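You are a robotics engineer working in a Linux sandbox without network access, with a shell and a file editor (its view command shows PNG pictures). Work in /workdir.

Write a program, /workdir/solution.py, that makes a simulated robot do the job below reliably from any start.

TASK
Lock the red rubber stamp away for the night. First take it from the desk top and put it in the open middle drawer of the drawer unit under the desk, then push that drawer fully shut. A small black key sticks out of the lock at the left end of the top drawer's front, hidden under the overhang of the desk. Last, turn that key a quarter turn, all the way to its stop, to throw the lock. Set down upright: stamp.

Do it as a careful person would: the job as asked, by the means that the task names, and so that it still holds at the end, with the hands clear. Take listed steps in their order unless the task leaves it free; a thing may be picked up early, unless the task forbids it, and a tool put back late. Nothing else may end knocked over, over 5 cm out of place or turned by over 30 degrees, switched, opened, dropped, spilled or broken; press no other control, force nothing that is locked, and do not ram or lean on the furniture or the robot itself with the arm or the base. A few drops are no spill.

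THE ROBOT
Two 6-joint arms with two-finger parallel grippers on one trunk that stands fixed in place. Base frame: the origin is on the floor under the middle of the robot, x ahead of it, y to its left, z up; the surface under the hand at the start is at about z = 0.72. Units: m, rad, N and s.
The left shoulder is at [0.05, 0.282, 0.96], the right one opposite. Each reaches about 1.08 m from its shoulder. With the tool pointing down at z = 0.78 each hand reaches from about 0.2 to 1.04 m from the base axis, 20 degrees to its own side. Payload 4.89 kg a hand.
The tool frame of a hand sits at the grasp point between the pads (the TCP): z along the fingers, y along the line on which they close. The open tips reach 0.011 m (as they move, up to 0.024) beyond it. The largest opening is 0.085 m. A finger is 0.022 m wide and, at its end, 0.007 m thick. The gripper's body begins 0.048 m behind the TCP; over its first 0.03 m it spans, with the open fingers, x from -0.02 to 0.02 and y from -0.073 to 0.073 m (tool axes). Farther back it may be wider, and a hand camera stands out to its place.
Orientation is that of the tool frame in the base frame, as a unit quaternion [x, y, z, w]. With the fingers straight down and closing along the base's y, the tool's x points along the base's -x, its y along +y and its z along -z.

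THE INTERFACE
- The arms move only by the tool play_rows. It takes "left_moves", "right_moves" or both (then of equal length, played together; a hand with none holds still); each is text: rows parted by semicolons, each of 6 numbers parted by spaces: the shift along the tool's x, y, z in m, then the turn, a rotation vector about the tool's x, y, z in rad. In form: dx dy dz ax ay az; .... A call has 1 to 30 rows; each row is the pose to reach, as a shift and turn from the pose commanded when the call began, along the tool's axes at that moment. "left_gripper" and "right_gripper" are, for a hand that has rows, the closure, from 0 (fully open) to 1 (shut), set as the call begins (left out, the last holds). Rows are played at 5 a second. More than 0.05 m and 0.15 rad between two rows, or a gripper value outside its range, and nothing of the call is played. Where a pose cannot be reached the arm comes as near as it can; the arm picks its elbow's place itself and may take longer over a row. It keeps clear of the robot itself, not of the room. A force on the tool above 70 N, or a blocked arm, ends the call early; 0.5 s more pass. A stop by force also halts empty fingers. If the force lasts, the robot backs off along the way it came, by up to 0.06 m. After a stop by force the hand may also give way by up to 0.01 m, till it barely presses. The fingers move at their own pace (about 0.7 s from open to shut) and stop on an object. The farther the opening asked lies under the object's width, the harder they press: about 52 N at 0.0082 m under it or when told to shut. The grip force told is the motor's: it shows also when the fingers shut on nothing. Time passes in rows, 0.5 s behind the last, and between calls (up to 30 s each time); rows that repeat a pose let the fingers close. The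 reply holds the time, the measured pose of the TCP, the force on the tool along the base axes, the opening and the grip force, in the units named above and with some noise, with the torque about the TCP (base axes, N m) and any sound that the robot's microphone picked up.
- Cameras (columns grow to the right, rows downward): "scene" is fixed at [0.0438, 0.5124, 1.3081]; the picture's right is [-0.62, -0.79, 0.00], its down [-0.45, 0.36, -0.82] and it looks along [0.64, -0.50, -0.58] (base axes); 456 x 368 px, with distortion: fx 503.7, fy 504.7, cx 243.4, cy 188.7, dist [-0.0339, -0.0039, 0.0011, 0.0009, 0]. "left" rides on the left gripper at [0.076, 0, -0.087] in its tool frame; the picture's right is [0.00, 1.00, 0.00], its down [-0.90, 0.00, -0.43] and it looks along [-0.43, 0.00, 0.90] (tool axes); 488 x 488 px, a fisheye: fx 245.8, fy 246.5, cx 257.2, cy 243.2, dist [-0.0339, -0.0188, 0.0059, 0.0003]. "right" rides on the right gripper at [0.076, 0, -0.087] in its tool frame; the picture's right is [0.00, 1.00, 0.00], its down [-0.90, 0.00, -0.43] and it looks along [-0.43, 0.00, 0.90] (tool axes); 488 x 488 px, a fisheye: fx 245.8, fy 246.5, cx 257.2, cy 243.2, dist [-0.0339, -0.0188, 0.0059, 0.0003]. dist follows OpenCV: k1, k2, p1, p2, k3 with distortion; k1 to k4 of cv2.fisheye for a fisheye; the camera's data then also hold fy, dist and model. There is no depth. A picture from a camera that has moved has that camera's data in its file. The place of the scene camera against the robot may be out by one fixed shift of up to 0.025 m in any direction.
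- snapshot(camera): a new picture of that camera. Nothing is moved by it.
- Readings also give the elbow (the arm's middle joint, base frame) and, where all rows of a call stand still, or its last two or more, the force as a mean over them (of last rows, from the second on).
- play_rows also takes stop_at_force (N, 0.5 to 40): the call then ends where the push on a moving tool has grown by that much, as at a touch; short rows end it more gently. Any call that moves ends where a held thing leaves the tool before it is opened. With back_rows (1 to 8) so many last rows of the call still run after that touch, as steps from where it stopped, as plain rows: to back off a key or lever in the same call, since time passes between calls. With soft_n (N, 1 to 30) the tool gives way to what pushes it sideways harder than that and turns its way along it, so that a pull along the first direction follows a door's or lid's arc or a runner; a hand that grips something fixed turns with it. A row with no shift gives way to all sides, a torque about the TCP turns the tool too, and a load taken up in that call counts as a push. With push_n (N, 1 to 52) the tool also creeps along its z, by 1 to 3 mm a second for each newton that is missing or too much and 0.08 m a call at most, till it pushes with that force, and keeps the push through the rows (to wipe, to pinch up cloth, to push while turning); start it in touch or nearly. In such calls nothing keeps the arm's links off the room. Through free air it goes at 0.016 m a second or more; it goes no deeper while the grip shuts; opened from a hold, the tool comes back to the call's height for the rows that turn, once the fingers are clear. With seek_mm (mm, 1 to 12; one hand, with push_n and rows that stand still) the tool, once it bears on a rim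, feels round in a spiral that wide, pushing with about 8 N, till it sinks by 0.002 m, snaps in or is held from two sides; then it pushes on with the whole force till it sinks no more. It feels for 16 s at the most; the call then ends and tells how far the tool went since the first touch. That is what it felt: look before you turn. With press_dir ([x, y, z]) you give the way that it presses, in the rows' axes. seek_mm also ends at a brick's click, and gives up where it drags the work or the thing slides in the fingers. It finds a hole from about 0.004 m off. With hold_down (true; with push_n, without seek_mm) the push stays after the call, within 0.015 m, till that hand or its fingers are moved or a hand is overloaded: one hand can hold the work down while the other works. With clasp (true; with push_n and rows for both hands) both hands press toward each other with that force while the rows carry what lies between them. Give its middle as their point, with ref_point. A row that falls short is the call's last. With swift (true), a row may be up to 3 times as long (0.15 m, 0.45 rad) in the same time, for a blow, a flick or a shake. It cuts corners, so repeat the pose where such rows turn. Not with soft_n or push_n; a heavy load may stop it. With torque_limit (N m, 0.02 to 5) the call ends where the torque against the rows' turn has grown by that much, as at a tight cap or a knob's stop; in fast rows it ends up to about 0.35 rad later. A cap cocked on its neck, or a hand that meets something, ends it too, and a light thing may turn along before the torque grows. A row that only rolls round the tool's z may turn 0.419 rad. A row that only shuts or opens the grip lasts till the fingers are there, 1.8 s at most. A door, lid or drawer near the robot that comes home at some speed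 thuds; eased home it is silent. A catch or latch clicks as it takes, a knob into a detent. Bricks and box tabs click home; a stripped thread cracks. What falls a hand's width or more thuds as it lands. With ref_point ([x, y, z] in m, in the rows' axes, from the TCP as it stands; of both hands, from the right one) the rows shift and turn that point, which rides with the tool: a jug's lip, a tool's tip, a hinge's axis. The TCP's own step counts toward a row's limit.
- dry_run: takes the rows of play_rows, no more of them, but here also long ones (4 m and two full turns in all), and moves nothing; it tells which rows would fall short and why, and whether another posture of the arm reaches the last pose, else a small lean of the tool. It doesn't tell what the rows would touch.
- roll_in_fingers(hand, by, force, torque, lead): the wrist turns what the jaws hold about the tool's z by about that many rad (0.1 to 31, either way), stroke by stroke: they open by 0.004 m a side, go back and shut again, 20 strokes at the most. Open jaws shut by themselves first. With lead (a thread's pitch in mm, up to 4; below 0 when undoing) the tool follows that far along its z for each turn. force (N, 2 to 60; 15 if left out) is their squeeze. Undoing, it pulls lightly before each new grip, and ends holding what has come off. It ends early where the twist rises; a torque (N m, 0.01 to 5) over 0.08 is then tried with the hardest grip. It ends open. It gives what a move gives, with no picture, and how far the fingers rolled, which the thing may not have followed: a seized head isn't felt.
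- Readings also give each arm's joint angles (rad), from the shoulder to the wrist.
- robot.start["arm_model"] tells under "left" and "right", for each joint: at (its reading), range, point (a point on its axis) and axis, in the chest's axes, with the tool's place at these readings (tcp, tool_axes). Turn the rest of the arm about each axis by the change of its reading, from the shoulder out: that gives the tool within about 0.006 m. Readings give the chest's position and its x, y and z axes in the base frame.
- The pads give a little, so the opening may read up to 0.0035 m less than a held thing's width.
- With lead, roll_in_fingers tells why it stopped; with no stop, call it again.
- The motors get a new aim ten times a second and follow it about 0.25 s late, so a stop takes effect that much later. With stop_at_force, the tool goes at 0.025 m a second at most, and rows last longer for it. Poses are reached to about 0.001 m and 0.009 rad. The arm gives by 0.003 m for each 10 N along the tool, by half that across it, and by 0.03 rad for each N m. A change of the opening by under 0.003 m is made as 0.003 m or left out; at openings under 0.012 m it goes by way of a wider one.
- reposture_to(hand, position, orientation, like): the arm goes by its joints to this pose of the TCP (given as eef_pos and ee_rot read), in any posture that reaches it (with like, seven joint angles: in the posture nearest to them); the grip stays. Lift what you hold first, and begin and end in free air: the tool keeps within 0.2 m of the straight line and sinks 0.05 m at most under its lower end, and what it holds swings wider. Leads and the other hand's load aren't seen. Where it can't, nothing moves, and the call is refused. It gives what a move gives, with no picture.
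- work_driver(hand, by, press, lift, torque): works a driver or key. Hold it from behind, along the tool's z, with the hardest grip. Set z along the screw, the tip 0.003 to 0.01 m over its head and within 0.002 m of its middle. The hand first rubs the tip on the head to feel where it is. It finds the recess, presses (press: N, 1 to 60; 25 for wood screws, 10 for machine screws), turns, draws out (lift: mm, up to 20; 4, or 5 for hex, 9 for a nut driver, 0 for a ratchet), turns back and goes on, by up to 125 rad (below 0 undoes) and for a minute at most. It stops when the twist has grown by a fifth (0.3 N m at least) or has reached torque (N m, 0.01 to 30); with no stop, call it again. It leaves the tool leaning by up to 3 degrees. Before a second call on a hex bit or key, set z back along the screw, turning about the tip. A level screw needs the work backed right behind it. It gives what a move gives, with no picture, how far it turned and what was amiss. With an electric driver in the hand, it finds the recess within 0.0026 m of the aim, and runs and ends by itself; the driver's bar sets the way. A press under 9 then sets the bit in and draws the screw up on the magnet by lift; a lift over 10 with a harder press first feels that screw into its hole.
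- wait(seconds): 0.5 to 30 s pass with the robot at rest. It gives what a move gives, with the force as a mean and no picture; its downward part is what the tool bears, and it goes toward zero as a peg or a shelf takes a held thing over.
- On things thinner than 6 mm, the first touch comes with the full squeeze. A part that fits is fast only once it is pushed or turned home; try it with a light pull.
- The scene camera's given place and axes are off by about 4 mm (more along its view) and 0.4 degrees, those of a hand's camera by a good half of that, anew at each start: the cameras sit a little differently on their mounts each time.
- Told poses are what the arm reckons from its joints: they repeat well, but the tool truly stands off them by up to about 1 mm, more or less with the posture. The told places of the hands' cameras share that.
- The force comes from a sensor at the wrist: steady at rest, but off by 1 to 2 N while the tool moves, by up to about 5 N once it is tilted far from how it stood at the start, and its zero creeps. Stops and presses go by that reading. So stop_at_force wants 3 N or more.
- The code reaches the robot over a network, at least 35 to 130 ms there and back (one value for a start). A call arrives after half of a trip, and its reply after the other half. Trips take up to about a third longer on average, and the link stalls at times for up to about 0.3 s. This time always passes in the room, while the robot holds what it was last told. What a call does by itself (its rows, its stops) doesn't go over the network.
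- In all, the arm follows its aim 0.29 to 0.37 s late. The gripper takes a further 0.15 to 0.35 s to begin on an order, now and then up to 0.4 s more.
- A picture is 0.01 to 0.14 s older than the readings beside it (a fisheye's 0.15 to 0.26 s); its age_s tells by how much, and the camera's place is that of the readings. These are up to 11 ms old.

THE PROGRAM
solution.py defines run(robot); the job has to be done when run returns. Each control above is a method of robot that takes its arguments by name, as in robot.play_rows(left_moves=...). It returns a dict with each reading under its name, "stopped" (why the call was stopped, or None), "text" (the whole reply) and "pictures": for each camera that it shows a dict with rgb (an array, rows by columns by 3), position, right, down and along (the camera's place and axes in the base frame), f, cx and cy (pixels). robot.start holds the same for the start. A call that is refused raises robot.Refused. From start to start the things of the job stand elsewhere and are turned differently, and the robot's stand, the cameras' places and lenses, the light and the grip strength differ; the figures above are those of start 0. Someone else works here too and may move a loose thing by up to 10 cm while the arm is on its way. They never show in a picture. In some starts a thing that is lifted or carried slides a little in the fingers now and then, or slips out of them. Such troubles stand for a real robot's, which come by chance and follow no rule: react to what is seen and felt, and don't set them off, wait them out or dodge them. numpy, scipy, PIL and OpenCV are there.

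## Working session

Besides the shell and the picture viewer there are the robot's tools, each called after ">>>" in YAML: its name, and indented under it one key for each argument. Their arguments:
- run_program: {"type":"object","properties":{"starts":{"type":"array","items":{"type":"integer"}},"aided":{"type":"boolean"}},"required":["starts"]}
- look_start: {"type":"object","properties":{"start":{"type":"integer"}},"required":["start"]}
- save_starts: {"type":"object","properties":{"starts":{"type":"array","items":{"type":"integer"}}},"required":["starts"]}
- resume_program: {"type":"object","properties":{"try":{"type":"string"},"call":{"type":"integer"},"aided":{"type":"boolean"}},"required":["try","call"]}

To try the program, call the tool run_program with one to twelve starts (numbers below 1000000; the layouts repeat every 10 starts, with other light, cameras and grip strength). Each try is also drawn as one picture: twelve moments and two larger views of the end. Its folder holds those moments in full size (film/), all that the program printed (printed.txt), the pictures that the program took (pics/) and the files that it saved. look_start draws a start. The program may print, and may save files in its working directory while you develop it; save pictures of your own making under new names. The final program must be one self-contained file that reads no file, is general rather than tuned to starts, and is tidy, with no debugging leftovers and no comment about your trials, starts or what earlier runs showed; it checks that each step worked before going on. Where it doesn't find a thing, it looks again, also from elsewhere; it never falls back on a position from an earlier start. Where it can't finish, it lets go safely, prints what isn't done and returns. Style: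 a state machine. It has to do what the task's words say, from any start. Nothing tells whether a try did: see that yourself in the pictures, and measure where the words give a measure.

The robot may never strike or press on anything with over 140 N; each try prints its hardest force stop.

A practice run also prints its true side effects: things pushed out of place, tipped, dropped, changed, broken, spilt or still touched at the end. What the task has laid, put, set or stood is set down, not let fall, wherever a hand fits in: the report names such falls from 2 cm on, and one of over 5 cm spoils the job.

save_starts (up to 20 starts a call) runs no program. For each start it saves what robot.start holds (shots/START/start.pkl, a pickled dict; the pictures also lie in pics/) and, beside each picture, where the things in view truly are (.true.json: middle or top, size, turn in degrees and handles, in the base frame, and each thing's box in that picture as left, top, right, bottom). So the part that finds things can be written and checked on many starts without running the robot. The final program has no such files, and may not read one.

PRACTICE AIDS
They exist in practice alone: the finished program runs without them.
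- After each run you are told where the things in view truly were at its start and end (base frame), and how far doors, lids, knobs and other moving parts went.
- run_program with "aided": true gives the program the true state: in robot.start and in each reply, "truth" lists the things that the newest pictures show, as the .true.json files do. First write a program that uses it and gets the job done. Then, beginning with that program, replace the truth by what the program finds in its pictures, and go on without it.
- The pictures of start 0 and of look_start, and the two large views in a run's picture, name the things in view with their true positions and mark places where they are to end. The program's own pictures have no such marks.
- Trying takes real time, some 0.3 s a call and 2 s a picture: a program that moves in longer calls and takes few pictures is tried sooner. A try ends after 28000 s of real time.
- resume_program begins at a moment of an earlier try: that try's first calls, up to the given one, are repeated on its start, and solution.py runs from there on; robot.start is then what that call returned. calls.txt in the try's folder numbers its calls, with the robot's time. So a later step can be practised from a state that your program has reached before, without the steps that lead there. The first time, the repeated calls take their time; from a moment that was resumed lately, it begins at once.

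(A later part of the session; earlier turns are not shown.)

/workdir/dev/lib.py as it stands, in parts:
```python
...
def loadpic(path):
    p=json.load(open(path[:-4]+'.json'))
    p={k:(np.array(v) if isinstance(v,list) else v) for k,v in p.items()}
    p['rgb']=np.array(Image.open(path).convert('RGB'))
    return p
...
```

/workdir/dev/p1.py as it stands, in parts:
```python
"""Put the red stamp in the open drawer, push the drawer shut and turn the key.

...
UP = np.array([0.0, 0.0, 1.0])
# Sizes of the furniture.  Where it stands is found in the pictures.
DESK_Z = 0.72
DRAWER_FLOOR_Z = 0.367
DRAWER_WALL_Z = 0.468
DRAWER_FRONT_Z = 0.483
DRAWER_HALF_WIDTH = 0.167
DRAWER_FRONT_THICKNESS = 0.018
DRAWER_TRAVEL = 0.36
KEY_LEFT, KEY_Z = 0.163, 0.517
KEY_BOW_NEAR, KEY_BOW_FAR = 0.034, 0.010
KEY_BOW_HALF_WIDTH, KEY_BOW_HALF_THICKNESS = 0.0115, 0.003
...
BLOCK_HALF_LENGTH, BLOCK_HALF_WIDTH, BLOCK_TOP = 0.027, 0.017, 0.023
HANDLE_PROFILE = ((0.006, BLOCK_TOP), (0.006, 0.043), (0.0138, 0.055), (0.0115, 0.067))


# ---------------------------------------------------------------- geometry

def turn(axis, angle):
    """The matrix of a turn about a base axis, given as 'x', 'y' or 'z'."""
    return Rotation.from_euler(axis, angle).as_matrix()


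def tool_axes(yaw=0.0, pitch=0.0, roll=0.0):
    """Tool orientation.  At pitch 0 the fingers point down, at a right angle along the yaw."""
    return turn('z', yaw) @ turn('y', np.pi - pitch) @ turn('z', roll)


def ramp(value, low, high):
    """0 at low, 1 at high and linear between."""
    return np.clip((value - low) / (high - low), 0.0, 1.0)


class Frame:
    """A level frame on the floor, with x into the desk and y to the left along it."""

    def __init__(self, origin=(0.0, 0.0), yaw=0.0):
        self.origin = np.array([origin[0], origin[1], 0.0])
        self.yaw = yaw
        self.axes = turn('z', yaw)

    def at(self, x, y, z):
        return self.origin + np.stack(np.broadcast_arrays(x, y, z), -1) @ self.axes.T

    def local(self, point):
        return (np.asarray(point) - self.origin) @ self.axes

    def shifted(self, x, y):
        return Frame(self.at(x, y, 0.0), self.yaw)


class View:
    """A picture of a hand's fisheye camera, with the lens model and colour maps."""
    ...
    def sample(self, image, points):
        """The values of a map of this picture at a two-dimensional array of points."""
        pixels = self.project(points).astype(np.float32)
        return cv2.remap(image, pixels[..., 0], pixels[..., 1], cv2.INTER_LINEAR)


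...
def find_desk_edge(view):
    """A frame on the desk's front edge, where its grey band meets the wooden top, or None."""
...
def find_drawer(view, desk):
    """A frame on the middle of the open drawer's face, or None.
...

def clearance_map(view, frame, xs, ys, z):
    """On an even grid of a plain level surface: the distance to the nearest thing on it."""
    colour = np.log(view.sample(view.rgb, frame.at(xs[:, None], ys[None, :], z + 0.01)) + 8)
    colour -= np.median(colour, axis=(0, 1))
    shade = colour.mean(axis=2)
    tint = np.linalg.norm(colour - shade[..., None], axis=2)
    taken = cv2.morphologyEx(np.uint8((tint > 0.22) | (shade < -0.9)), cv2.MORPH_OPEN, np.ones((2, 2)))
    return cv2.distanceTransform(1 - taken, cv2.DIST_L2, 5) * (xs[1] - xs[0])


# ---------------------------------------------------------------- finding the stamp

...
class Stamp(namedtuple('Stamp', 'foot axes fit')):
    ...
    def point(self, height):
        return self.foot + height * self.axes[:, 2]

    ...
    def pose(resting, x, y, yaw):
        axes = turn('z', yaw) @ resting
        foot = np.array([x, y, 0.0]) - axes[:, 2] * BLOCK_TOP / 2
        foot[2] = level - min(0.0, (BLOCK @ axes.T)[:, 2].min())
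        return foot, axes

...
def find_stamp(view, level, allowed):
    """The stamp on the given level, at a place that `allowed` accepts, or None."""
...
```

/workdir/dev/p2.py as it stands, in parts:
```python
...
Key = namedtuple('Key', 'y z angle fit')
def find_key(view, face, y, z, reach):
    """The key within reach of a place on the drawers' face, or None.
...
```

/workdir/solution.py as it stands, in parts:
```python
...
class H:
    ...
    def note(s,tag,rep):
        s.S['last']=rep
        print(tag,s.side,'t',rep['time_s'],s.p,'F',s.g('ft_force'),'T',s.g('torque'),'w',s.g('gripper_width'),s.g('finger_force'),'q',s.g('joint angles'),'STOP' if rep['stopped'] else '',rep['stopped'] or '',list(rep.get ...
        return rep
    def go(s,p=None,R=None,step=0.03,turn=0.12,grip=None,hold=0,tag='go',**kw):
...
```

View /workdir/z.png

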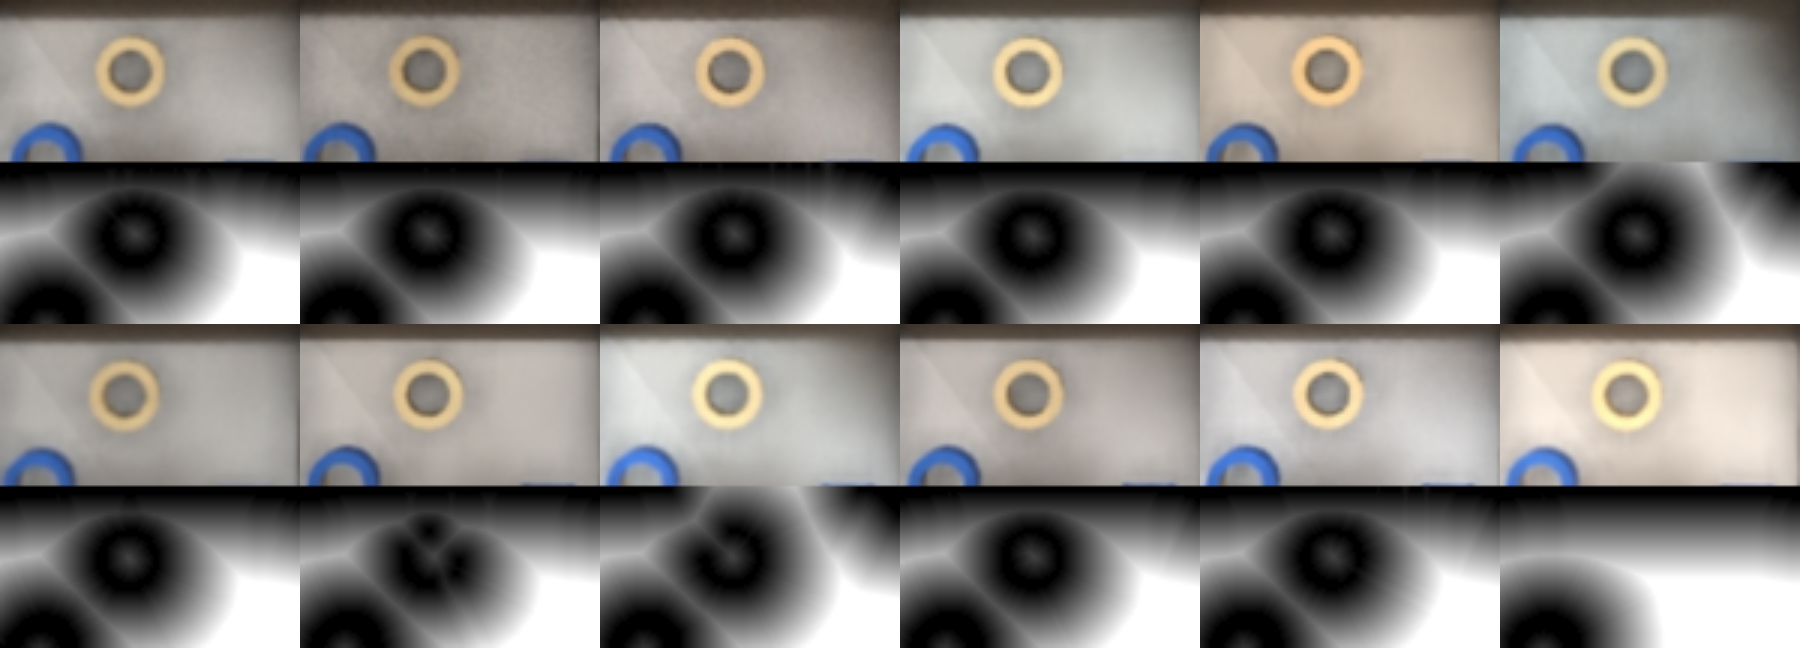

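```bash
cd /workdir; cut -c1-330 runs/004_start0/printed.txt | sed -n 14,50p; echo; cut -c1-260 runs/005_start0/printed.txt | tail -34
```

```text
: [[1.0, 0.0, 0.0], [0.0, 1.0, 0.0], [0.0, 0.0, 1.0]]
stopped in row 18 (left hand): the force on the tool changed by as much as was asked; the commanded pose now lies on the row's line, as far along as the tool got ['stopped', 'text', 'time_s', 'chest position', 'chest axes', 'stopped in row 18 (left hand)', 'truth', 'pictures']
go left t 32.0 [ 0.5577 -0.0195  0.4242] F [-0.2  0.   0.3] T [-0.01 -0.04 -0.02] w 0.0516 0.0 q [0.52  1.393 0.    1.405 2.8   1.571 0.52 ]   []
go left t 34.2 [ 0.5577 -0.0192  0.5738] F [ 0.2 -0.2 -0.1] T [ 0.03  0.01 -0.02] w 0.0516 0.0 q [0.52  1.066 0.    1.604 2.672 1.571 0.52 ]   []
go left t 36.0 [0.4279 0.0097 0.5609] F [0.6 0.2 0.6] T [-0.04  0.08 -0.01] w 0.0 41.2 q [0.595 1.007 0.    1.944 2.955 1.571 0.595]   []
go left t 37.6 [0.4228 0.01   0.4495] F [ 0.1 -0.4  0.5] T [0.06 0.   0.01] w 0.0 41.6 q [0.644 1.318 0.    1.841 3.293 1.672 0.639]   []
go left t 40.4 [0.4672 0.01   0.4498] F [-3.4  1.7  1.3] T [-0.05  0.   -0.03] w 0.0 42.1 q [0.62  1.346 0.    1.777 3.335 1.723 0.604]   []
go left t 42.9 [0.5481 0.0103 0.4505] F [-3.3  1.5  1.1] T [-0.14  0.06 -0.1 ] w 0.0 41.6 q [0.593 1.456 0.    1.632 3.533 1.854 0.531]   []
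go left t 46.0 [0.668  0.0092 0.4512] F [-4.7  2.2  2.4] T [-0.25  0.16 -0.31] w 0.0 42.1 q [0.543 1.67  0.    1.264 3.733 1.983 0.367]   []
go left t 48.8 [0.7578 0.0098 0.4499] F [-4.2  2.3  2.5] T [-0.24  0.21 -0.35] w 0.0 42.6 q [0.478 1.784 0.    0.953 3.641 1.955 0.293]   []
go left t 52.4 [0.7855 0.0097 0.4499] F [-2.2  2.8  1.4] T [-0.22  0.12 -0.28] w 0.0 41.8 q [0.459 1.813 0.    0.852 3.574 1.941 0.279] STOP stopped in row 14 (left hand): the force on the tool changed by as much as was asked; the commanded pose now lies on the row's line, as far along as the tool got []
: [[1.0, 0.0, -0.0001], [0.0, 1.0, 0.0], [0.0001, 0.0, 1.0]]
heard: click
stopped in row 14 (left hand): the force on the tool changed by as much as was asked; the commanded pose now lies on the row's line, as far along as the tool got ['stopped', 'text', 'time_s', 'chest position', 'chest axes', 'heard', 'stopped in row 14 (left hand)', 'truth', 'pictures']
go left t 54.0 [0.6884 0.0297 0.481 ] F [-0.6  2.8  2.3] T [-0.23  0.19 -0.35] w 0.0852 0.2 q [0.503 1.648 0.    1.29  3.829 1.976 0.3  ]   []
go left t 55.8 [0.6078 0.1504 0.48  ] F [-0.8  2.5  2.2] T [-0.22  0.16 -0.3 ] w 0.0852 0.1 q [0.351 1.651 0.    1.649 4.231 1.859 0.208]   []
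repost left t 60.5 [0.608  0.1497 0.5171] F [-1.8  4.9  3.6] T [ 0.13  0.48 -0.61] w 0.0852 0.0 q [ 0.216  1.473  0.     1.854  1.758 -1.522  0.002]   []
: [[1.0, 0.0, 0.0], [0.0, 1.0, 0.0], [0.0, 0.0, 1.0]] ['stopped', 'text', 'time_s', 'chest position', 'chest axes', 'truth', 'pictures']
go left t 62.1 [0.6585 0.0636 0.5167] F [-1.2  4.9  3.3] T [ 0.    0.48 -0.69] w 0.0852 0.0 q [ 0.518  1.466  0.     1.51   1.4   -2.094  0.002]   []
go left t 63.4 [0.7183 0.0631 0.5169] F [-1.6  5.   4.1] T [-0.01  0.57 -0.73] w 0.0852 0.0 q [ 0.463  1.494  0.     1.37   1.3   -2.032 -0.005]   []

w left t 64.6 [0.7179 0.0631 0.5169] F [-1.5  5.4  3.7] T [ 0.    0.51 -0.77] w 0.0852 0.0 q [ 0.461  1.494  0.     1.372  1.3   -2.03  -0.002]   []
go left t 66.8 [0.7382 0.0631 0.5169] F [-1.6  4.6  3.5] T [ 0.    0.46 -0.66] w 0.0296 0.0 q [ 0.445  1.503  0.     1.319  1.253 -2.016 -0.005]   []
go left t 68.8 [0.7656 0.0629 0.5168] F [-1.7  4.8  3.2] T [-0.01  0.44 -0.7 ] w 0.0296 0.0 q [ 0.426  1.52   0.     1.241  1.189 -1.997  0.003]   []
go left t 71.0 [0.7656 0.0632 0.5168] F [-2.9  6.3  6.1] T [ 0.09  0.64 -0.68] w 0.006 51.2 q [ 0.426  1.52   0.     1.241  1.189 -1.997  0.002]   []
turn5 left t 72.5 [0.7657 0.0632 0.5169] F [-4.5  8.   3.8] T [ 0.04 -0.14 -0.8 ] w 0.006 52.0 q [ 0.426  1.52   0.     1.241  1.185 -1.998 -0.084]   []
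None [ 0.081  -0.2431  4.9439] [4.9]
turn15 left t 74.5 [0.7657 0.0632 0.5169] F [-3.6  6.8  3.8] T [-0.14  1.21 -0.54] w 0.006 51.4 q [ 0.426  1.52   0.     1.239  1.187 -2.002 -0.26 ]   []
None [ 0.3251 -0.1625 14.9536] [15.0]
turn30 left t 76.8 [0.7657 0.0633 0.5168] F [-5.9  8.8  3.8] T [-0.1   0.9  -0.41] w 0.006 51.1 q [ 0.424  1.52   0.     1.241  1.19  -1.997 -0.524]   []
None [ 0.082   0.     30.0768] [30.0]
turn45 left t 79.1 [0.7657 0.0634 0.5169] F [-6.9  9.4  3. ] T [-0.07  0.12 -0.83] w 0.006 50.6 q [ 0.424  1.522  0.     1.243  1.194 -1.993 -0.784]   []
None [-0.0832  0.0832 44.822 ] [44.8]
turn60 left t 81.4 [0.7659 0.0637 0.517 ] F [-8.4 11.9  3.9] T [-0.13  0.36 -0.88] w 0.006 51.6 q [ 0.424  1.522  0.     1.243  1.194 -1.995 -1.049]   []
None [ 0.0848  0.0848 59.9822] [60.0]
turn75 left t 83.8 [0.7659 0.0637 0.5171] F [-6.8 12.8  3.7] T [-0.09  0.39 -0.7 ] w 0.006 51.4 q [ 0.424  1.522  0.     1.241  1.194 -1.995 -1.306]   []
None [ 0.0871  0.0871 74.8258] [74.7]
turn83 left t 85.5 [0.7659 0.0637 0.5172] F [-9.1 14.9  3.8] T [-0.13  0.38 -0.58] w 0.006 51.1 q [ 0.424  1.52   0.     1.241  1.192 -1.997 -1.45 ]   []
None [ 0.     0.    83.119] [83.0]
turn88 left t 87.0 [0.7659 0.0637 0.5171] F [-8.5 16.9  6.5] T [-0.14  0.57 -0.47] w 0.006 51.1 q [ 0.424  1.522  0.     1.241  1.194 -1.997 -1.534]   []
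None [ 0.179   0.     87.7084] [87.8]
turn91 left t 88.5 [0.7659 0.0636 0.5172] F [-11.1  18.9   6.7] T [-0.67  0.48 -0.49] w 0.006 51.7 q [ 0.426  1.522  0.     1.241  1.192 -1.998 -1.576]   []
None [ 0.1801  0.     90.2291] [90.0]
turn94 left t 90.5 [0.7659 0.0634 0.5172] F [-9.3 19.9  5.3] T [-1.32  0.36 -0.39] w 0.0068 51.7 q [ 0.426  1.52   0.     1.239  1.189 -2.002 -1.618]   []
None [ 0.1812 -0.3623 92.7493] [90.0]
turn97 left t 92.0 [0.7659 0.0632 0.5172] F [-9.8 19.2  5.5] T [-1.4   0.48 -0.36] w 0.0088 51.6 q [ 0.428  1.522  0.     1.237  1.19  -2.004 -1.691]   []
None [ 0.2746 -0.0915 96.7664] [90.0]
turn100 left t 93.5 [0.7657 0.0627 0.5173] F [-11.   19.6   7.6] T [-1.37  0.34 -0.13] w 0.01 52.2 q [ 0.428  1.522  0.     1.237  1.19  -2.    -1.749]   []
None [  0.0923  -0.1846 100.1502] [90.0]
go left t 95.5 [0.768  0.0573 0.5165] F [-1.6  4.9  4.1] T [ 0.    0.57 -0.7 ] w 0.0296 0.0 q [ 0.426  1.524  0.     1.23   1.178 -1.977 -1.789]   []
go left t 97.6 [0.708  0.0579 0.5167] F [-1.5  4.7  3.3] T [ 0.01  0.46 -0.67] w 0.0296 0.1 q [ 0.471  1.485  0.     1.396  1.306 -2.023 -1.787]   []
go left t 101.4 [0.7081 0.0578 0.517 ] F [-1.7  4.8  3.5] T [-0.02  0.47 -0.7 ] w 0.0296 0.2 q [ 0.478  1.491  0.     1.386  1.311 -2.047 -0.009]   []
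```

```bash
cd /workdir/dev; python3 - <<'E'
s=open('p1.py').read()
old=s[s.index('def clearance_map'):s.index('# ---------------------------------------------------------------- finding the stamp')]
new='''def find_free_place(view, drawer):
    """The place on the drawer's floor, in reach of the hand, that is farthest from the things there.

    Things have sharp outlines, which the plain floor and the shadows on it have not.
    """
    cell = 0.003
    xs, ys = np.arange(0.066, 0.2, cell), np.arange(-0.135, 0.135, cell)
    colour = np.log(view.sample(view.rgb, drawer.at(xs[:, None], ys[None, :], DRAWER_FLOOR_Z + 0.01)) + 30)
    edges = np.hypot(*np.gradient(colour, axis=(0, 1))).max(axis=2) > 0.065
    room = cv2.distanceTransform(np.uint8(~edges), cv2.DIST_L2, 5)[abs(xs - PLACE_DEPTH).argmin()] * cell
    room[abs(ys) > DRAWER_HALF_WIDTH - HAND_HALF_WIDTH - 0.012] = 0.0
    if room.max() < BLOCK_HALF_LENGTH + 0.008:
        return None
    return drawer.at(PLACE_DEPTH, ys[room.argmax()], DRAWER_FLOOR_Z)


'''
s=s.replace(old,new)
s=s.replace('''DESK_Z = 0.72
''','''DESK_Z = 0.72
DESK_OVERHANG = 0.17
DESK_DEPTH = 0.36
''').replace('DRAWER_TRAVEL = 0.36\n','')
s=s.replace('''(0.0115, 0.067))
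''','''(0.0115, 0.067))
KNOB_RADIUS, KNOB_HEIGHT = HANDLE_PROFILE[2]

# The gripper: how far shut fingers reach past the TCP, widths, and closures.
FINGER_REACH, FINGER_HALF_WIDTH, HAND_HALF_WIDTH = 0.020, 0.011, 0.073
OPEN, OFF_STAMP, OFF_KEY, SHUT = 0.0, 0.4, 0.65, 1.0

# Metres and radians for each row of a move.
BRISK, STEADY, SLOW, CREEP = 0.04, 0.02, 0.005, 0.002
SWING = 0.12

# Where the hands go.  Heights at the stamp count from the level that it rests on.
PARKING_PLACE = (0.5, -0.42, 1.0)
SURVEY_PLACES = ((0.46, -0.03, 0.92), (0.40, -0.15, 0.96), (0.52, 0.10, 0.96))
LOOKOUTS = ((0.14, 0.20), (0.14, -0.03), (0.14, 0.42), (0.22, 0.10), (0.22, 0.32))
LOOKOUT_HEIGHT, HOVER_HEIGHT, CLEAR_HEIGHT, GRIP_HEIGHT = 0.21, 0.15, 0.10, 0.059
CARRY_LIFT = 0.02
PLACE_DEPTH = 0.09
PUSH_LEFT, PUSH_Z = 0.11, 0.45
KEY_LOOK_GAP, KEY_GRIP_GAP = 0.08, 0.041

# The pushing hand leans over as it goes under the desk: distances past the edge, and pitches.
PUSH_PITCHES = ((-0.215, -0.17, -0.09, 0.03, 0.12), np.radians([10, 15, 30, 50, 55]))

# Joint angles with the wrist turned over, so that the forearm stays low under the desk.
LOW_WRIST_POSTURE = (0.3, 1.45, 0.0, 1.85, 1.7, -1.6, 0.0)

QUARTER_TURN = np.pi / 2
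MAX_VISITS = 8
''')
open('p1.py','w').write(s)
E
cat > p3.py <<'E'


# ---------------------------------------------------------------- moving

class Trouble(Exception):
    """The job cannot go on."""


class Hand:
    """One arm and its latest readings."""

    def __init__(self, robot, side):
        self.robot, self.side, self.reply = robot, side, robot.start
        self.sounds = ''

    def reading(self, name):
        return np.array(self.reply[f'{self.side}_{name}'], float)

    @property
    def position(self):
        return self.reading('eef_pos')

    @property
    def axes(self):
        return Rotation.from_quat(self.reading('ee_rot')).as_matrix()

    def holds(self, width, tolerance):
        return abs(self.reading('gripper_width') - width) < tolerance and self.reading('finger_force') > 5

    def look(self):
        return View(self.robot.snapshot(camera=self.side)['pictures'][self.side])

    def play(self, rows, **options):
        """Plays rows of shifts and turns in the tool's axes.  False if the call was stopped."""
        options[f'{self.side}_moves'] = '; '.join(' '.join(f'{value:.5f}' for value in row) for row in rows)
        self.reply = self.robot.play_rows(**options)
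        self.sounds += str(self.reply.get('heard', ''))
        return not self.reply['stopped']

    def grip(self, closure):
        self.play(np.zeros((4, 6)), **{f'{self.side}_gripper': closure})

    def shift(self, offset, spin=(0.0, 0.0, 0.0), step=STEADY, swing=SWING, **guards):
        """Shifts and turns by vectors in the base axes, and settles.  False if stopped on the way."""
        count = int(max(np.linalg.norm(offset) / step, np.linalg.norm(spin) / swing)) + 1
        for done in range(0, count, 29):
            row = np.r_[offset @ self.axes, spin @ self.axes] / count
            rows = [row * (index + 1) for index in range(min(29, count - done))]
            if not self.play(rows + rows[-1:], **guards):
                return False
        return True

    def head_for(self, position, axes=None, step=STEADY, **guards):
        """Goes straight toward a pose.  False if stopped on the way."""
        spin = np.zeros(3) if axes is None else Rotation.from_matrix(axes @ self.axes.T).as_rotvec()
        return self.shift(position - self.position, spin, step, **guards)

    def move(self, position, axes=None, step=BRISK):
        """Goes straight to a pose through free air."""
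        if not self.head_for(position, axes, step):
            raise Trouble(f'a move was {self.reply["stopped"]}')
        if np.linalg.norm(position - self.position) > 0.01:
            raise Trouble('the hand cannot reach its place')

    def rise_to(self, z):
        if z > self.position[2]:
            self.move(np.r_[self.position[:2], z], step=STEADY)

    def reposture(self, position, axes, like):
        self.reply = self.robot.reposture_to(
            hand=self.side, position=position.tolist(), like=list(like),
            orientation=Rotation.from_matrix(axes).as_quat().tolist())
        if self.reply['stopped']:
            raise Trouble(f'the change of posture was {self.reply["stopped"]}')


# ---------------------------------------------------------------- the job

class Job:
    """The state machine.  A state is a method that returns the next state, or None at the end."""

    def __init__(self, robot):
        self.robot = robot
        self.hand = Hand(robot, 'left')
        self.to_do = ['stand the stamp in the drawer', 'shut the drawer', 'turn the key']
        self.desk = None    # frame on the desk's edge, over the middle of the drawer
        self.drawer = None  # frame on the face of the open drawer
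        self.face = None    # frame on the face of the shut drawer
        self.place = None   # where the stamp is to stand
        self.stamp = None   # the stamp as last seen
        self.key = None     # the key as last seen

    def run(self):
        state, visits = self.make_room, Counter()
        try:
            while state:
                visits[state.__name__] += 1
                if visits[state.__name__] > MAX_VISITS:
                    raise Trouble(f'the step {state.__name__} keeps failing')
                print(state.__name__)
                state = state()
            print('The stamp is locked away.')
        except (Trouble, self.robot.Refused) as trouble:
            print(f'Giving up: {trouble}.  Not done: {"; ".join(self.to_do)}.')
            self.let_go()

    def let_go(self):
        """Sets down the stamp if it is held, opens the hand and draws it back."""
        hand = self.hand
        try:
            if self.holds_stamp():
                hand.shift(-0.45 * UP, step=SLOW, stop_at_force=4)
            if hand.reading('gripper_width') > 0.002:
                hand.grip(max(OPEN, OFF_KEY - hand.reading('gripper_width') / 0.085))
            hand.shift(-0.07 * hand.axes[:, 2], step=SLOW, stop_at_force=10)
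        except self.robot.Refused as refusal:
            print(f'The hand could not draw back: {refusal}.')

    # -------- the furniture

    def make_room(self):
        Hand(self.robot, 'right').move(np.array(PARKING_PLACE))
        self.hand.rise_to(DESK_Z + LOOKOUT_HEIGHT)
        return self.survey

    def see_furniture(self):
        """Looks for the desk's edge and the open drawer.  Gives the view if it shows both."""
        view = self.hand.look()
        edge = find_desk_edge(view)
        drawer = edge and find_drawer(view, edge)
        if not drawer:
            return None
        self.drawer, self.desk = drawer, edge.shifted(0.0, edge.local(drawer.origin)[1])
        return view

    def survey(self):
        """Finds the drawer from afar, and again from right above it, with a free place in it."""
        for position in SURVEY_PLACES:
            self.hand.move(np.array(position), tool_axes())
            if not self.see_furniture():
                continue
            first = self.drawer
            self.hand.move(first.at(0.08, 0.06, DESK_Z + 0.10), tool_axes(first.yaw))
            view = self.see_furniture()
            self.hand.rise_to(DESK_Z + LOOKOUT_HEIGHT)
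            if view and np.linalg.norm(self.drawer.origin - first.origin) < 0.02:
                self.place = find_free_place(view, self.drawer)
                if self.place is not None:
                    return self.search_stamp
        raise Trouble('no open drawer with room for the stamp is to be seen')

    # -------- the stamp

    @property
    def down(self):
        return tool_axes(self.desk.yaw)

    def holds_stamp(self):
        return self.hand.holds(2 * KNOB_RADIUS, 0.004)

    def see_stamp_on_desk(self):
        def on_desk(point):
            x, y, _ = self.desk.local(point)
            return 0.0 < x < DESK_DEPTH and -0.25 < y < 0.7
        return find_stamp(self.hand.look(), DESK_Z, on_desk)

    def see_stamp_in_drawer(self):
        def in_drawer(point):
            x, y, _ = self.drawer.local(point)
            return DRAWER_FRONT_THICKNESS < x < 0.36 and abs(y) < DRAWER_HALF_WIDTH
        return find_stamp(self.hand.look(), DRAWER_FLOOR_Z, in_drawer)

    def search_stamp(self):
        self.hand.rise_to(DESK_Z + HOVER_HEIGHT)
        for x, y in LOOKOUTS:
            self.hand.move(self.desk.at(x, y, DESK_Z + LOOKOUT_HEIGHT), self.down)
            self.stamp = self.see_stamp_on_desk()
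            if self.stamp:
                return self.hover
        raise Trouble('the stamp is not to be seen')

    def over_stamp(self, height):
        return np.r_[self.stamp.point(KNOB_HEIGHT)[:2], DESK_Z + height]

    def stamp_is_under_hand(self, tolerance):
        """Looks at the stamp anew, since it may have been moved."""
        self.stamp = self.see_stamp_on_desk()
        return self.stamp and np.linalg.norm((self.over_stamp(0.0) - self.hand.position)[:2]) < tolerance

    def hover(self):
        """Centres the open hand high over the stamp."""
        if not self.stamp:
            return self.search_stamp
        self.hand.rise_to(DESK_Z + HOVER_HEIGHT)
        self.hand.move(self.over_stamp(HOVER_HEIGHT), self.down)
        if not self.stamp_is_under_hand(0.015):
            return self.hover
        if self.stamp.tilt > 0.3:
            raise Trouble('the stamp lies on its side')
        return self.reach_down

    def reach_down(self):
        """Brings the fingers down round the knob, in two stages with a look after each."""
        for height in (CLEAR_HEIGHT, GRIP_HEIGHT):
            free = self.hand.head_for(self.over_stamp(height), step=SLOW, stop_at_force=5)
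            if not (self.stamp_is_under_hand(0.005) and free):
                return self.hover
        return self.pick_up

    def pick_up(self):
        self.hand.grip(SHUT)
        if self.holds_stamp() and self.hand.shift(CARRY_LIFT * UP, step=0.01) and self.holds_stamp():
            return self.carry
        self.hand.grip(OPEN)
        return self.search_stamp

    def carry(self):
        """Takes the stamp along the desk, out over the drawer and down to just above its floor."""
        z = self.hand.position[2]
        along_desk = self.desk.at(0.07, self.desk.local(self.place)[1], z)
        for position in (along_desk, np.r_[self.place[:2], z], self.place + (GRIP_HEIGHT + 0.04) * UP):
            if not (self.hand.head_for(position) and self.holds_stamp()):
                raise Trouble('the stamp was lost')
        return self.set_down

    def set_down(self):
        """Lowers the stamp till the drawer's floor bears it, and lets go."""
        touched = not self.hand.head_for(self.place + (GRIP_HEIGHT - 0.015) * UP, step=CREEP, stop_at_force=4)
        if not touched or self.hand.position[2] > DRAWER_FLOOR_Z + GRIP_HEIGHT + 0.02:
            raise Trouble("the stamp did not come down on the drawer's floor")
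        self.hand.grip(OFF_STAMP)
        return self.check_stamp

    def check_stamp(self):
        self.hand.rise_to(DRAWER_FLOOR_Z + 0.2)
        self.stamp = self.see_stamp_in_drawer()
        if not self.stamp or self.stamp.tilt > 0.3:
            raise Trouble('the stamp does not stand in the drawer')
        self.to_do.pop(0)
        return self.face_drawer

    # -------- the drawer

    def push_pose(self, x, z=PUSH_Z):
        return self.desk.at(x, PUSH_LEFT, z), tool_axes(self.desk.yaw, np.interp(x, *PUSH_PITCHES))

    def face_drawer(self):
        """Brings the shut fingers down before the drawer's front, beside its handle."""
        x = self.desk.local(self.drawer.origin)[0] - 0.045
        self.hand.grip(SHUT)
        self.hand.move(*self.push_pose(x, DRAWER_FRONT_Z + 0.08))
        if not self.hand.head_for(*self.push_pose(x), step=SLOW, stop_at_force=8):
            raise Trouble('something is in the way before the drawer')
        return self.push_drawer

    def push_till(self, force):
        """Pushes the drawer in, slowly at the end, till it resists with a force.  False if it never does."""
        stages = [(x, SLOW) for x in PUSH_PITCHES[0]] + [(DESK_OVERHANG + 0.005, CREEP)]
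        for x, step in stages:
            if x > self.desk.local(self.hand.position)[0]:
                if not self.hand.head_for(*self.push_pose(x), step=step, stop_at_force=force):
                    return True
        return False

    def push_drawer(self):
        """Pushes the drawer home: till its catch clicks, or else firmly against its stop."""
        self.hand.sounds = ''
        for force in (20, 40):
            if not self.push_till(force):
                raise Trouble("the hand did not meet the drawer's stop")
            pitch = PUSH_PITCHES[1][-1]
            x = (self.desk.local(self.hand.position)[0]
                 + FINGER_REACH * np.sin(pitch) + FINGER_HALF_WIDTH * np.cos(pitch))
            home = x > DESK_OVERHANG - 0.015
            if home and 'click' in self.hand.sounds:
                break
        if not home:
            raise Trouble('the drawer sticks')
        self.face = self.desk.shifted(x, 0.0)
        self.to_do.pop(0)
        return self.turn_wrist

    # -------- the key

    def turn_wrist(self):
        """Draws back into free air and turns the hand level, with its camera on top."""
        self.hand.move(self.face.at(-0.2, 0.25, 0.48))
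        self.hand.grip(OFF_KEY)
        self.hand.reposture(self.face.at(-0.2, 0.25, KEY_Z),
                            tool_axes(self.face.yaw - 0.26, QUARTER_TURN, np.pi), LOW_WRIST_POSTURE)
        return self.search_key

    def key_pose(self, gap, angle):
        """The pose on the key's axis at a gap from the face, for a key at that angle."""
        return (self.face.at(-gap, self.key.y, self.key.z),
                tool_axes(self.face.yaw, QUARTER_TURN, np.pi + angle))

    def search_key(self):
        for gap, left in ((0.13, 0.0), (0.10, -0.03), (0.16, 0.02)):
            self.hand.move(self.face.at(-gap, KEY_LEFT + left, KEY_Z),
                           tool_axes(self.face.yaw, QUARTER_TURN, np.pi))
            self.key = find_key(self.hand.look(), self.face, KEY_LEFT, KEY_Z, 0.03)
            if self.key:
                return self.aim_at_key
        raise Trouble('the key is not to be seen')

    def see_key(self, angle):
        self.hand.move(*self.key_pose(KEY_LOOK_GAP, angle))
        return find_key(self.hand.look(), self.face, self.key.y, self.key.z, 0.01)

    def aim_at_key(self):
        """Sights the key from both sides, so that errors of the camera's mount cancel out."""
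        right, top, left = (self.see_key(angle) for angle in (QUARTER_TURN, 0.0, -QUARTER_TURN))
        if not (right and top and left):
            return self.search_key
        angle = (top.angle + np.pi / 4) % np.pi - np.pi / 4
        self.key = Key((right.y + left.y) / 2, (right.z + left.z) / 2, angle, top.fit)
        return self.grip_key

    def leave_key(self):
        self.hand.grip(OFF_KEY)
        self.hand.shift((KEY_GRIP_GAP - KEY_LOOK_GAP) * self.face.axes[:, 0], step=0.01)

    def grip_key(self):
        self.hand.move(*self.key_pose(KEY_LOOK_GAP, self.key.angle))
        if self.hand.head_for(*self.key_pose(KEY_GRIP_GAP, self.key.angle), step=SLOW, stop_at_force=5):
            self.hand.grip(SHUT)
            if self.hand.holds(2 * KEY_BOW_HALF_THICKNESS, 0.003):
                return self.turn_key
        self.leave_key()
        return self.search_key

    def key_angle(self):
        """The angle of the key in the fingers, from the hand's roll."""
        camera_side = self.hand.axes[:, 0] @ self.face.axes
        return np.arctan2(-camera_side[1], camera_side[2])

    def twist_key(self, way, torque):
        """Turns the key one way, slowly at the end, till it resists with a torque.  False if it never does."""
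        for goal, swing in ((QUARTER_TURN - 0.15, 0.05), (QUARTER_TURN + 0.25, 0.015)):
            more = goal - way * self.key_angle()
            if more > 0 and not self.hand.shift(np.zeros(3), way * more * self.hand.axes[:, 2],
                                                swing=swing, torque_limit=torque):
                return True
        return False

    def turn_key(self):
        """Turns the key to its stop, a quarter turn from upright, and uses no more torque than it needs."""
        for way, torque in ((1, 0.4), (1, 0.8)):
            if self.twist_key(way, torque) and abs(self.key_angle()) > QUARTER_TURN - 0.03:
                self.leave_key()
                return self.check_key
        raise Trouble('the key does not turn to its stop')

    def check_key(self):
        key = self.see_key(0.0)
        if not key or abs(np.cos(key.angle)) > 0.25:
            return self.search_key
        self.to_do.pop(0)
        return self.withdraw

    def withdraw(self):
        self.hand.move(self.hand.position - 0.1 * self.face.axes[:, 0])
        return None


def run(robot):
    Job(robot).run()
E
cat > dbg.py <<'E'


# ---- DEV ONLY
_log = open('log.txt', 'w')
def _L(*a):
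    print(*a, file=_log, flush=True)
np.set_printoptions(precision=4, suppress=True, linewidth=200)
_play = Hand.play
def _p(self, rows, **o):
    r = _play(self, rows, **o); p = self.reply
    T = [(t['name'][-5:], t.get('centre'), t.get('yaw'), t.get('tilt'), t.get('now')) for t in p.get('truth', []) if t['name'] in ('paid stamp', 'pedestal key', 'pedestal middle drawer')]
    _L(f"{p['time_s']:6.1f}", self.side[0], self.position, np.degrees(Rotation.from_matrix(tool_axes().T @ self.axes).as_rotvec()).round(1), 'F', self.reading('ft_force'), 'T', self.reading('torque'), 'w', self.reading('gripper_width'), self.reading('finger_force'), {k: v for k, v in o.items() if 'moves' not in k}, p.get('heard', ''), (p['stopped'] or '')[:110], T or '')
    return r
Hand.play = _p
def _wrap(name):
    f = globals()[name]
    def g(*a, **k):
        r = f(*a, **k)
        _L('   ', name, (r.origin, r.yaw) if isinstance(r, Frame) else (r.foot, round(r.tilt, 2), round(float(np.degrees(np.arctan2(r.axes[1, 0], r.axes[0, 0])))), round(r.fit, 2)) if isinstance(r, Stamp) else np.array(r))
        return r
    globals()[name] = g
for _n in ('find_desk_edge', 'find_drawer', 'find_free_place', 'find_stamp', 'find_key'):
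    _wrap(_n)
_print = print
def print(*a, **k):
    if k: return _print(*a, **k)
    _print('##', *a, file=_log, flush=True)
    if ' ' in str(a[0]): _print(*a)
E
cat > mk.sh <<'E'
#!/bin/sh
cd /workdir/dev; cat p1.py p2.py p3.py > final.py
if [ "$1" = final ]; then cp final.py ../solution.py; else cat final.py dbg.py $1 > ../solution.py; fi
python3 -m py_compile ../solution.py; rm -rf ../__pycache__
E
chmod +x mk.sh; ./mk.sh; cat > t4.py <<'E'
import glob
from lib import loadpic,truth,Image
from final import *
for s in range(1,13):
    fs=sorted(glob.glob(f'../runs/006_start{s}/pics/*left.png')); v=View(loadpic(fs[2])); w=find_drawer(v,find_desk_edge(v))
    p=find_free_place(v,w); print(s,p is not None and w.local(p).round(3))
E
python3 t4.py
```

```text
1 [0.09  0.081 0.367]
2 [0.09  0.081 0.367]
3 [0.09  0.072 0.367]
4 [0.09  0.081 0.367]
5 [0.09  0.081 0.367]
6 [0.09  0.081 0.367]
7 [0.09  0.081 0.367]
8 [0.09  0.081 0.367]
9 [0.09  0.081 0.367]
10 [0.09  0.081 0.367]
11 [0.09  0.081 0.367]
12 [0.09  0.081 0.367]
```

>>> run_program:
  starts: [0,8,2,6]
  aided: true

```text
start 0: the program ran to its end; ended at 126 s after 53 calls; force stops 0; side effects: none; picture: runs/007_start0/film.png
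truly, at the start (base frame, m): paid stamp middle [0.796, 0.066, 0.753], turned -45.0 degrees; inside of the pedestal middle drawer top [0.678, -0.1, 0.367], turned -90.0 degrees; pedestal middle drawer middle [0.658, -0.1, 0.397], slid to 0.34 (shut 0.0, open 0.36); pedestal key middle [0.788, 0.063, 0.517], turned to 0.0 degrees (shut 0.0, open 90.0); inkjet printer power key middle [0.993, -0.262, 0.949], slid to -0.0 (shut 0.0, open 0.002); printer head cleaning key middle [0.989, -0.392, 0.936], slid to -0.0 (shut 0.0, open 0.002); inkjet printer copy key middle [0.998, -0.392, 0.966], slid to -0.0 (shut 0.0, open 0.002); printer paper cassette middle [1.066, -0.232, 0.786], slid to 0.0 (shut 0.0, open 0.3); black tank cap middle [1.049, 0.082, 0.853], turned -90.0 degrees; card game box middle [1.032, 0.232, 0.733], turned -81.0 degrees; memo sheet middle [1.025, 0.224, 0.72], its own corners [[0.963, 0.293, 0.72], [0.978, 0.143, 0.72], [1.088, 0.155, 0.721], [1.072, 0.304, 0.72]], 100% lying open; black ink tank middle [1.049, 0.082, 0.809], turned -90.0 degrees; desk telephone speaker key middle [1.052, 0.409, 0.757], slid to -0.0 (shut 0.0, open 0.002); frilled cloth trim middle [1.026, 0.437, 0.732]; yellow ink tank middle [1.093, 0.082, 0.809], turned -90.0 degrees; desk telephone hash key middle [1.048, 0.436, 0.755], slid to -0.0 (shut 0.0, open 0.002)
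truly, at the end (base frame, m): pedestal middle drawer middle [0.998, -0.1, 0.397], slid to -0.0 (shut 0.0, open 0.36); pedestal key middle [0.788, 0.063, 0.517], turned to 90.0 degrees (shut 0.0, open 90.0); pedestal top drawer middle [1.008, -0.1, 0.504], slid to 0.0 (shut 0.0, open 0.36); desk fan vanes middle [0.236, -0.704, 0.825], turned to 0.0 degrees (shut 0.0, open 180.0)
truly, parts that move: pedestal middle drawer slides from 0 (shut) to 360 (open) mm: 340 at the start, -0 to 340 on the way, -0 at the end; pedestal key turns from 0 (shut) to 90 (open) degrees: 0 at the start, 0 to 90 on the way, 90 at the end; inkjet printer power key slides from 0 (shut) to 2 (open) mm: -0 at the start, -0 to -0 on the way, -0 at the end; printer head cleaning key slides from 0 (shut) to 2 (open) mm: -0 at the start, -0 to -0 on the way, -0 at the end; inkjet printer copy key slides from 0 (shut) to 2 (open) mm: -0 at the start, -0 to -0 on the way, -0 at the end; printer paper cassette slides from 0 (shut) to 300 (open) mm: 0 at the start, 0 to 0 on the way, 0 at the end; desk telephone speaker key slides from 0 (shut) to 2 (open) mm: -0 at the start, -0 to -0 on the way, -0 at the end; desk telephone hash key slides from 0 (shut) to 2 (open) mm: -0 at the start, -0 to -0 on the way, -0 at the end
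The stamp is locked away.

start 8: the program ran to its end; ended at 50 s after 28 calls; force stops 0; side effects: none; picture: runs/007_start8/film.png
truly, at the start (base frame, m): paid stamp middle [0.63, -0.139, 0.753], turned 41.0 degrees; inside of the pedestal middle drawer top [0.578, -0.2, 0.367], turned -90.0 degrees; pedestal middle drawer middle [0.558, -0.2, 0.397], slid to 0.34 (shut 0.0, open 0.36); pedestal key middle [0.688, -0.037, 0.517], turned to 0.0 degrees (shut 0.0, open 90.0); inkjet printer power key middle [0.893, -0.362, 0.949], slid to -0.0 (shut 0.0, open 0.002); printer head cleaning key middle [0.889, -0.492, 0.936], slid to -0.0 (shut 0.0, open 0.002); inkjet printer copy key middle [0.898, -0.492, 0.966], slid to -0.0 (shut 0.0, open 0.002); black tank cap middle [0.949, -0.018, 0.853], turned -90.0 degrees; black ink tank middle [0.949, -0.018, 0.809], turned -90.0 degrees; card game box middle [0.932, 0.132, 0.733], turned -81.0 degrees; memo sheet middle [0.925, 0.124, 0.72], its own corners [[0.862, 0.193, 0.72], [0.878, 0.044, 0.72], [0.988, 0.055, 0.721], [0.972, 0.204, 0.72]], 100% lying open; yellow tank cap middle [0.993, -0.018, 0.853], turned -90.0 degrees
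truly, at the end (base frame, m): paid stamp middle [0.456, -0.115, 0.401], turned 47.0 degrees; inside of the pedestal middle drawer top [0.578, -0.2, 0.367], turned -90.0 degrees; pedestal middle drawer middle [0.558, -0.2, 0.397], slid to 0.34 (shut 0.0, open 0.36); pedestal key middle [0.688, -0.037, 0.517], turned to 0.0 degrees (shut 0.0, open 90.0); tape roll middle [0.478, -0.22, 0.376], turned -90.0 degrees; well done stamp middle [0.588, -0.1, 0.401], turned -90.0 degrees; tape roll middle [0.568, -0.305, 0.376], turned -90.0 degrees; tape roll middle [0.658, -0.22, 0.376], turned -90.0 degrees; inkjet printer power key middle [0.893, -0.362, 0.949], slid to -0.0 (shut 0.0, open 0.002); printer head cleaning key middle [0.889, -0.492, 0.936], slid to -0.0 (shut 0.0, open 0.002); inkjet printer copy key middle [0.898, -0.492, 0.966], slid to -0.0 (shut 0.0, open 0.002)
truly, parts that move: pedestal middle drawer slides from 0 (shut) to 360 (open) mm: 340 at the start, 340 to 340 on the way, 340 at the end; pedestal key turns from 0 (shut) to 90 (open) degrees: 0 at the start, 0 to 0 on the way, 0 at the end; inkjet printer power key slides from 0 (shut) to 2 (open) mm: -0 at the start, -0 to -0 on the way, -0 at the end; printer head cleaning key slides from 0 (shut) to 2 (open) mm: -0 at the start, -0 to -0 on the way, -0 at the end; inkjet printer copy key slides from 0 (shut) to 2 (open) mm: -0 at the start, -0 to -0 on the way, -0 at the end; printer paper cassette slides from 0 (shut) to 300 (open) mm: 0 at the start, 0 to 0 on the way, 0 at the end
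Giving up: the stamp did not come down on the drawer's floor.  Not done: stand the stamp in the drawer; shut the drawer; turn the key.

start 2: the program ran to its end; ended at 125 s after 52 calls; force stops 0; side effects: none; picture: runs/007_start2/film.png
truly, at the start (base frame, m): paid stamp middle [0.723, 0.263, 0.753], turned -68.0 degrees; inside of the pedestal middle drawer top [0.678, -0.15, 0.367], turned -90.0 degrees; pedestal middle drawer middle [0.658, -0.15, 0.397], slid to 0.34 (shut 0.0, open 0.36); pedestal key middle [0.788, 0.013, 0.517], turned to 0.0 degrees (shut 0.0, open 90.0); inkjet printer power key middle [0.993, -0.312, 0.949], slid to -0.0 (shut 0.0, open 0.002); printer paper cassette middle [1.066, -0.282, 0.786], slid to 0.0 (shut 0.0, open 0.3)
truly, at the end (base frame, m): pedestal middle drawer middle [0.998, -0.15, 0.397], slid to -0.0 (shut 0.0, open 0.36); pedestal key middle [0.788, 0.013, 0.517], turned to 90.0 degrees (shut 0.0, open 90.0); pedestal top drawer middle [1.008, -0.15, 0.504], slid to 0.0003 (shut 0.0, open 0.36)
truly, parts that move: pedestal middle drawer slides from 0 (shut) to 360 (open) mm: 340 at the start, -0 to 340 on the way, -0 at the end; pedestal key turns from 0 (shut) to 90 (open) degrees: 0 at the start, 0 to 90 on the way, 90 at the end; inkjet printer power key slides from 0 (shut) to 2 (open) mm: -0 at the start, -0 to -0 on the way, -0 at the end; printer paper cassette slides from 0 (shut) to 300 (open) mm: 0 at the start, 0 to 0 on the way, 0 at the end; desk telephone speaker key slides from 0 (shut) to 2 (open) mm: -0 at the start, -0 to -0 on the way, -0 at the end; desk telephone hash key slides from 0 (shut) to 2 (open) mm: -0 at the start, -0 to -0 on the way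, -0 at the end; desk telephone zero key slides from 0 (shut) to 2 (open) mm: -0 at the start, -0 to -0 on the way, -0 at the end; desk telephone nine key slides from 0 (shut) to 2 (open) mm: -0 at the start, -0 to -0 on the way, -0 at the end
The stamp is locked away.

start 6: the program ran to its end; ended at 53 s after 31 calls; force stops 0; side effects: none; picture: runs/007_start6/film.png
truly, at the start (base frame, m): paid stamp middle [0.629, -0.01, 0.753], turned -163.0 degrees; inside of the pedestal middle drawer top [0.578, -0.1, 0.367], turned -90.0 degrees; pedestal middle drawer middle [0.558, -0.1, 0.397], slid to 0.34 (shut 0.0, open 0.36); pedestal key middle [0.688, 0.063, 0.517], turned to 0.0 degrees (shut 0.0, open 90.0); printer head cleaning key middle [0.889, -0.392, 0.936], slid to -0.0 (shut 0.0, open 0.002); inkjet printer power key middle [0.893, -0.262, 0.949], slid to -0.0 (shut 0.0, open 0.002); inkjet printer copy key middle [0.898, -0.392, 0.966], slid to -0.0 (shut 0.0, open 0.002); card game box middle [0.932, 0.232, 0.733], turned -81.0 degrees; memo sheet middle [0.925, 0.224, 0.72], its own corners [[0.863, 0.293, 0.72], [0.878, 0.143, 0.72], [0.988, 0.155, 0.721], [0.972, 0.304, 0.72]], 100% lying open; black ink tank middle [0.949, 0.082, 0.809], turned -90.0 degrees; desk telephone speaker key middle [0.952, 0.409, 0.757], slid to -0.0 (shut 0.0, open 0.002); yellow ink tank middle [0.993, 0.082, 0.809], turned -90.0 degrees; frilled cloth trim middle [0.926, 0.437, 0.732]; desk telephone hash key middle [0.948, 0.436, 0.755], slid to -0.0 (shut 0.0, open 0.002); printer paper cassette middle [0.966, -0.232, 0.786], slid to 0.0 (shut 0.0, open 0.3); desk telephone nine key middle [0.965, 0.436, 0.762], slid to -0.0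 (shut 0.0, open 0.002)
truly, at the end (base frame, m): paid stamp middle [0.457, -0.029, 0.401], turned -160.0 degrees; inside of the pedestal middle drawer top [0.578, -0.1, 0.367], turned -90.0 degrees; pedestal middle drawer middle [0.558, -0.1, 0.397], slid to 0.34 (shut 0.0, open 0.36); pedestal key middle [0.688, 0.063, 0.517], turned to 0.0 degrees (shut 0.0, open 90.0); tape roll middle [0.478, -0.12, 0.376], turned -90.0 degrees; well done stamp middle [0.588, 0.0, 0.401], turned -90.0 degrees; tape roll middle [0.568, -0.205, 0.376], turned -90.0 degrees; printer head cleaning key middle [0.889, -0.392, 0.936], slid to -0.0 (shut 0.0, open 0.002); tape roll middle [0.658, -0.12, 0.376], turned -90.0 degrees; inkjet printer copy key middle [0.898, -0.392, 0.966], slid to -0.0 (shut 0.0, open 0.002); inkjet printer power key middle [0.893, -0.262, 0.949], slid to -0.0 (shut 0.0, open 0.002)
truly, parts that move: pedestal middle drawer slides from 0 (shut) to 360 (open) mm: 340 at the start, 340 to 340 on the way, 340 at the end; pedestal key turns from 0 (shut) to 90 (open) degrees: 0 at the start, 0 to 0 on the way, 0 at the end; printer head cleaning key slides from 0 (shut) to 2 (open) mm: -0 at the start, -0 to -0 on the way, -0 at the end; inkjet printer power key slides from 0 (shut) to 2 (open) mm: -0 at the start, -0 to -0 on the way, -0 at the end; inkjet printer copy key slides from 0 (shut) to 2 (open) mm: -0 at the start, -0 to -0 on the way, -0 at the end; desk telephone speaker key slides from 0 (shut) to 2 (open) mm: -0 at the start, -0 to -0 on the way, -0 at the end; desk telephone hash key slides from 0 (shut) to 2 (open) mm: -0 at the start, -0 to -0 on the way, -0 at the end; printer paper cassette slides from 0 (shut) to 300 (open) mm: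 0 at the start, 0 to 0 on the way, 0 at the end
Giving up: the hand cannot reach its place.  Not done: shut the drawer; turn the key.
```

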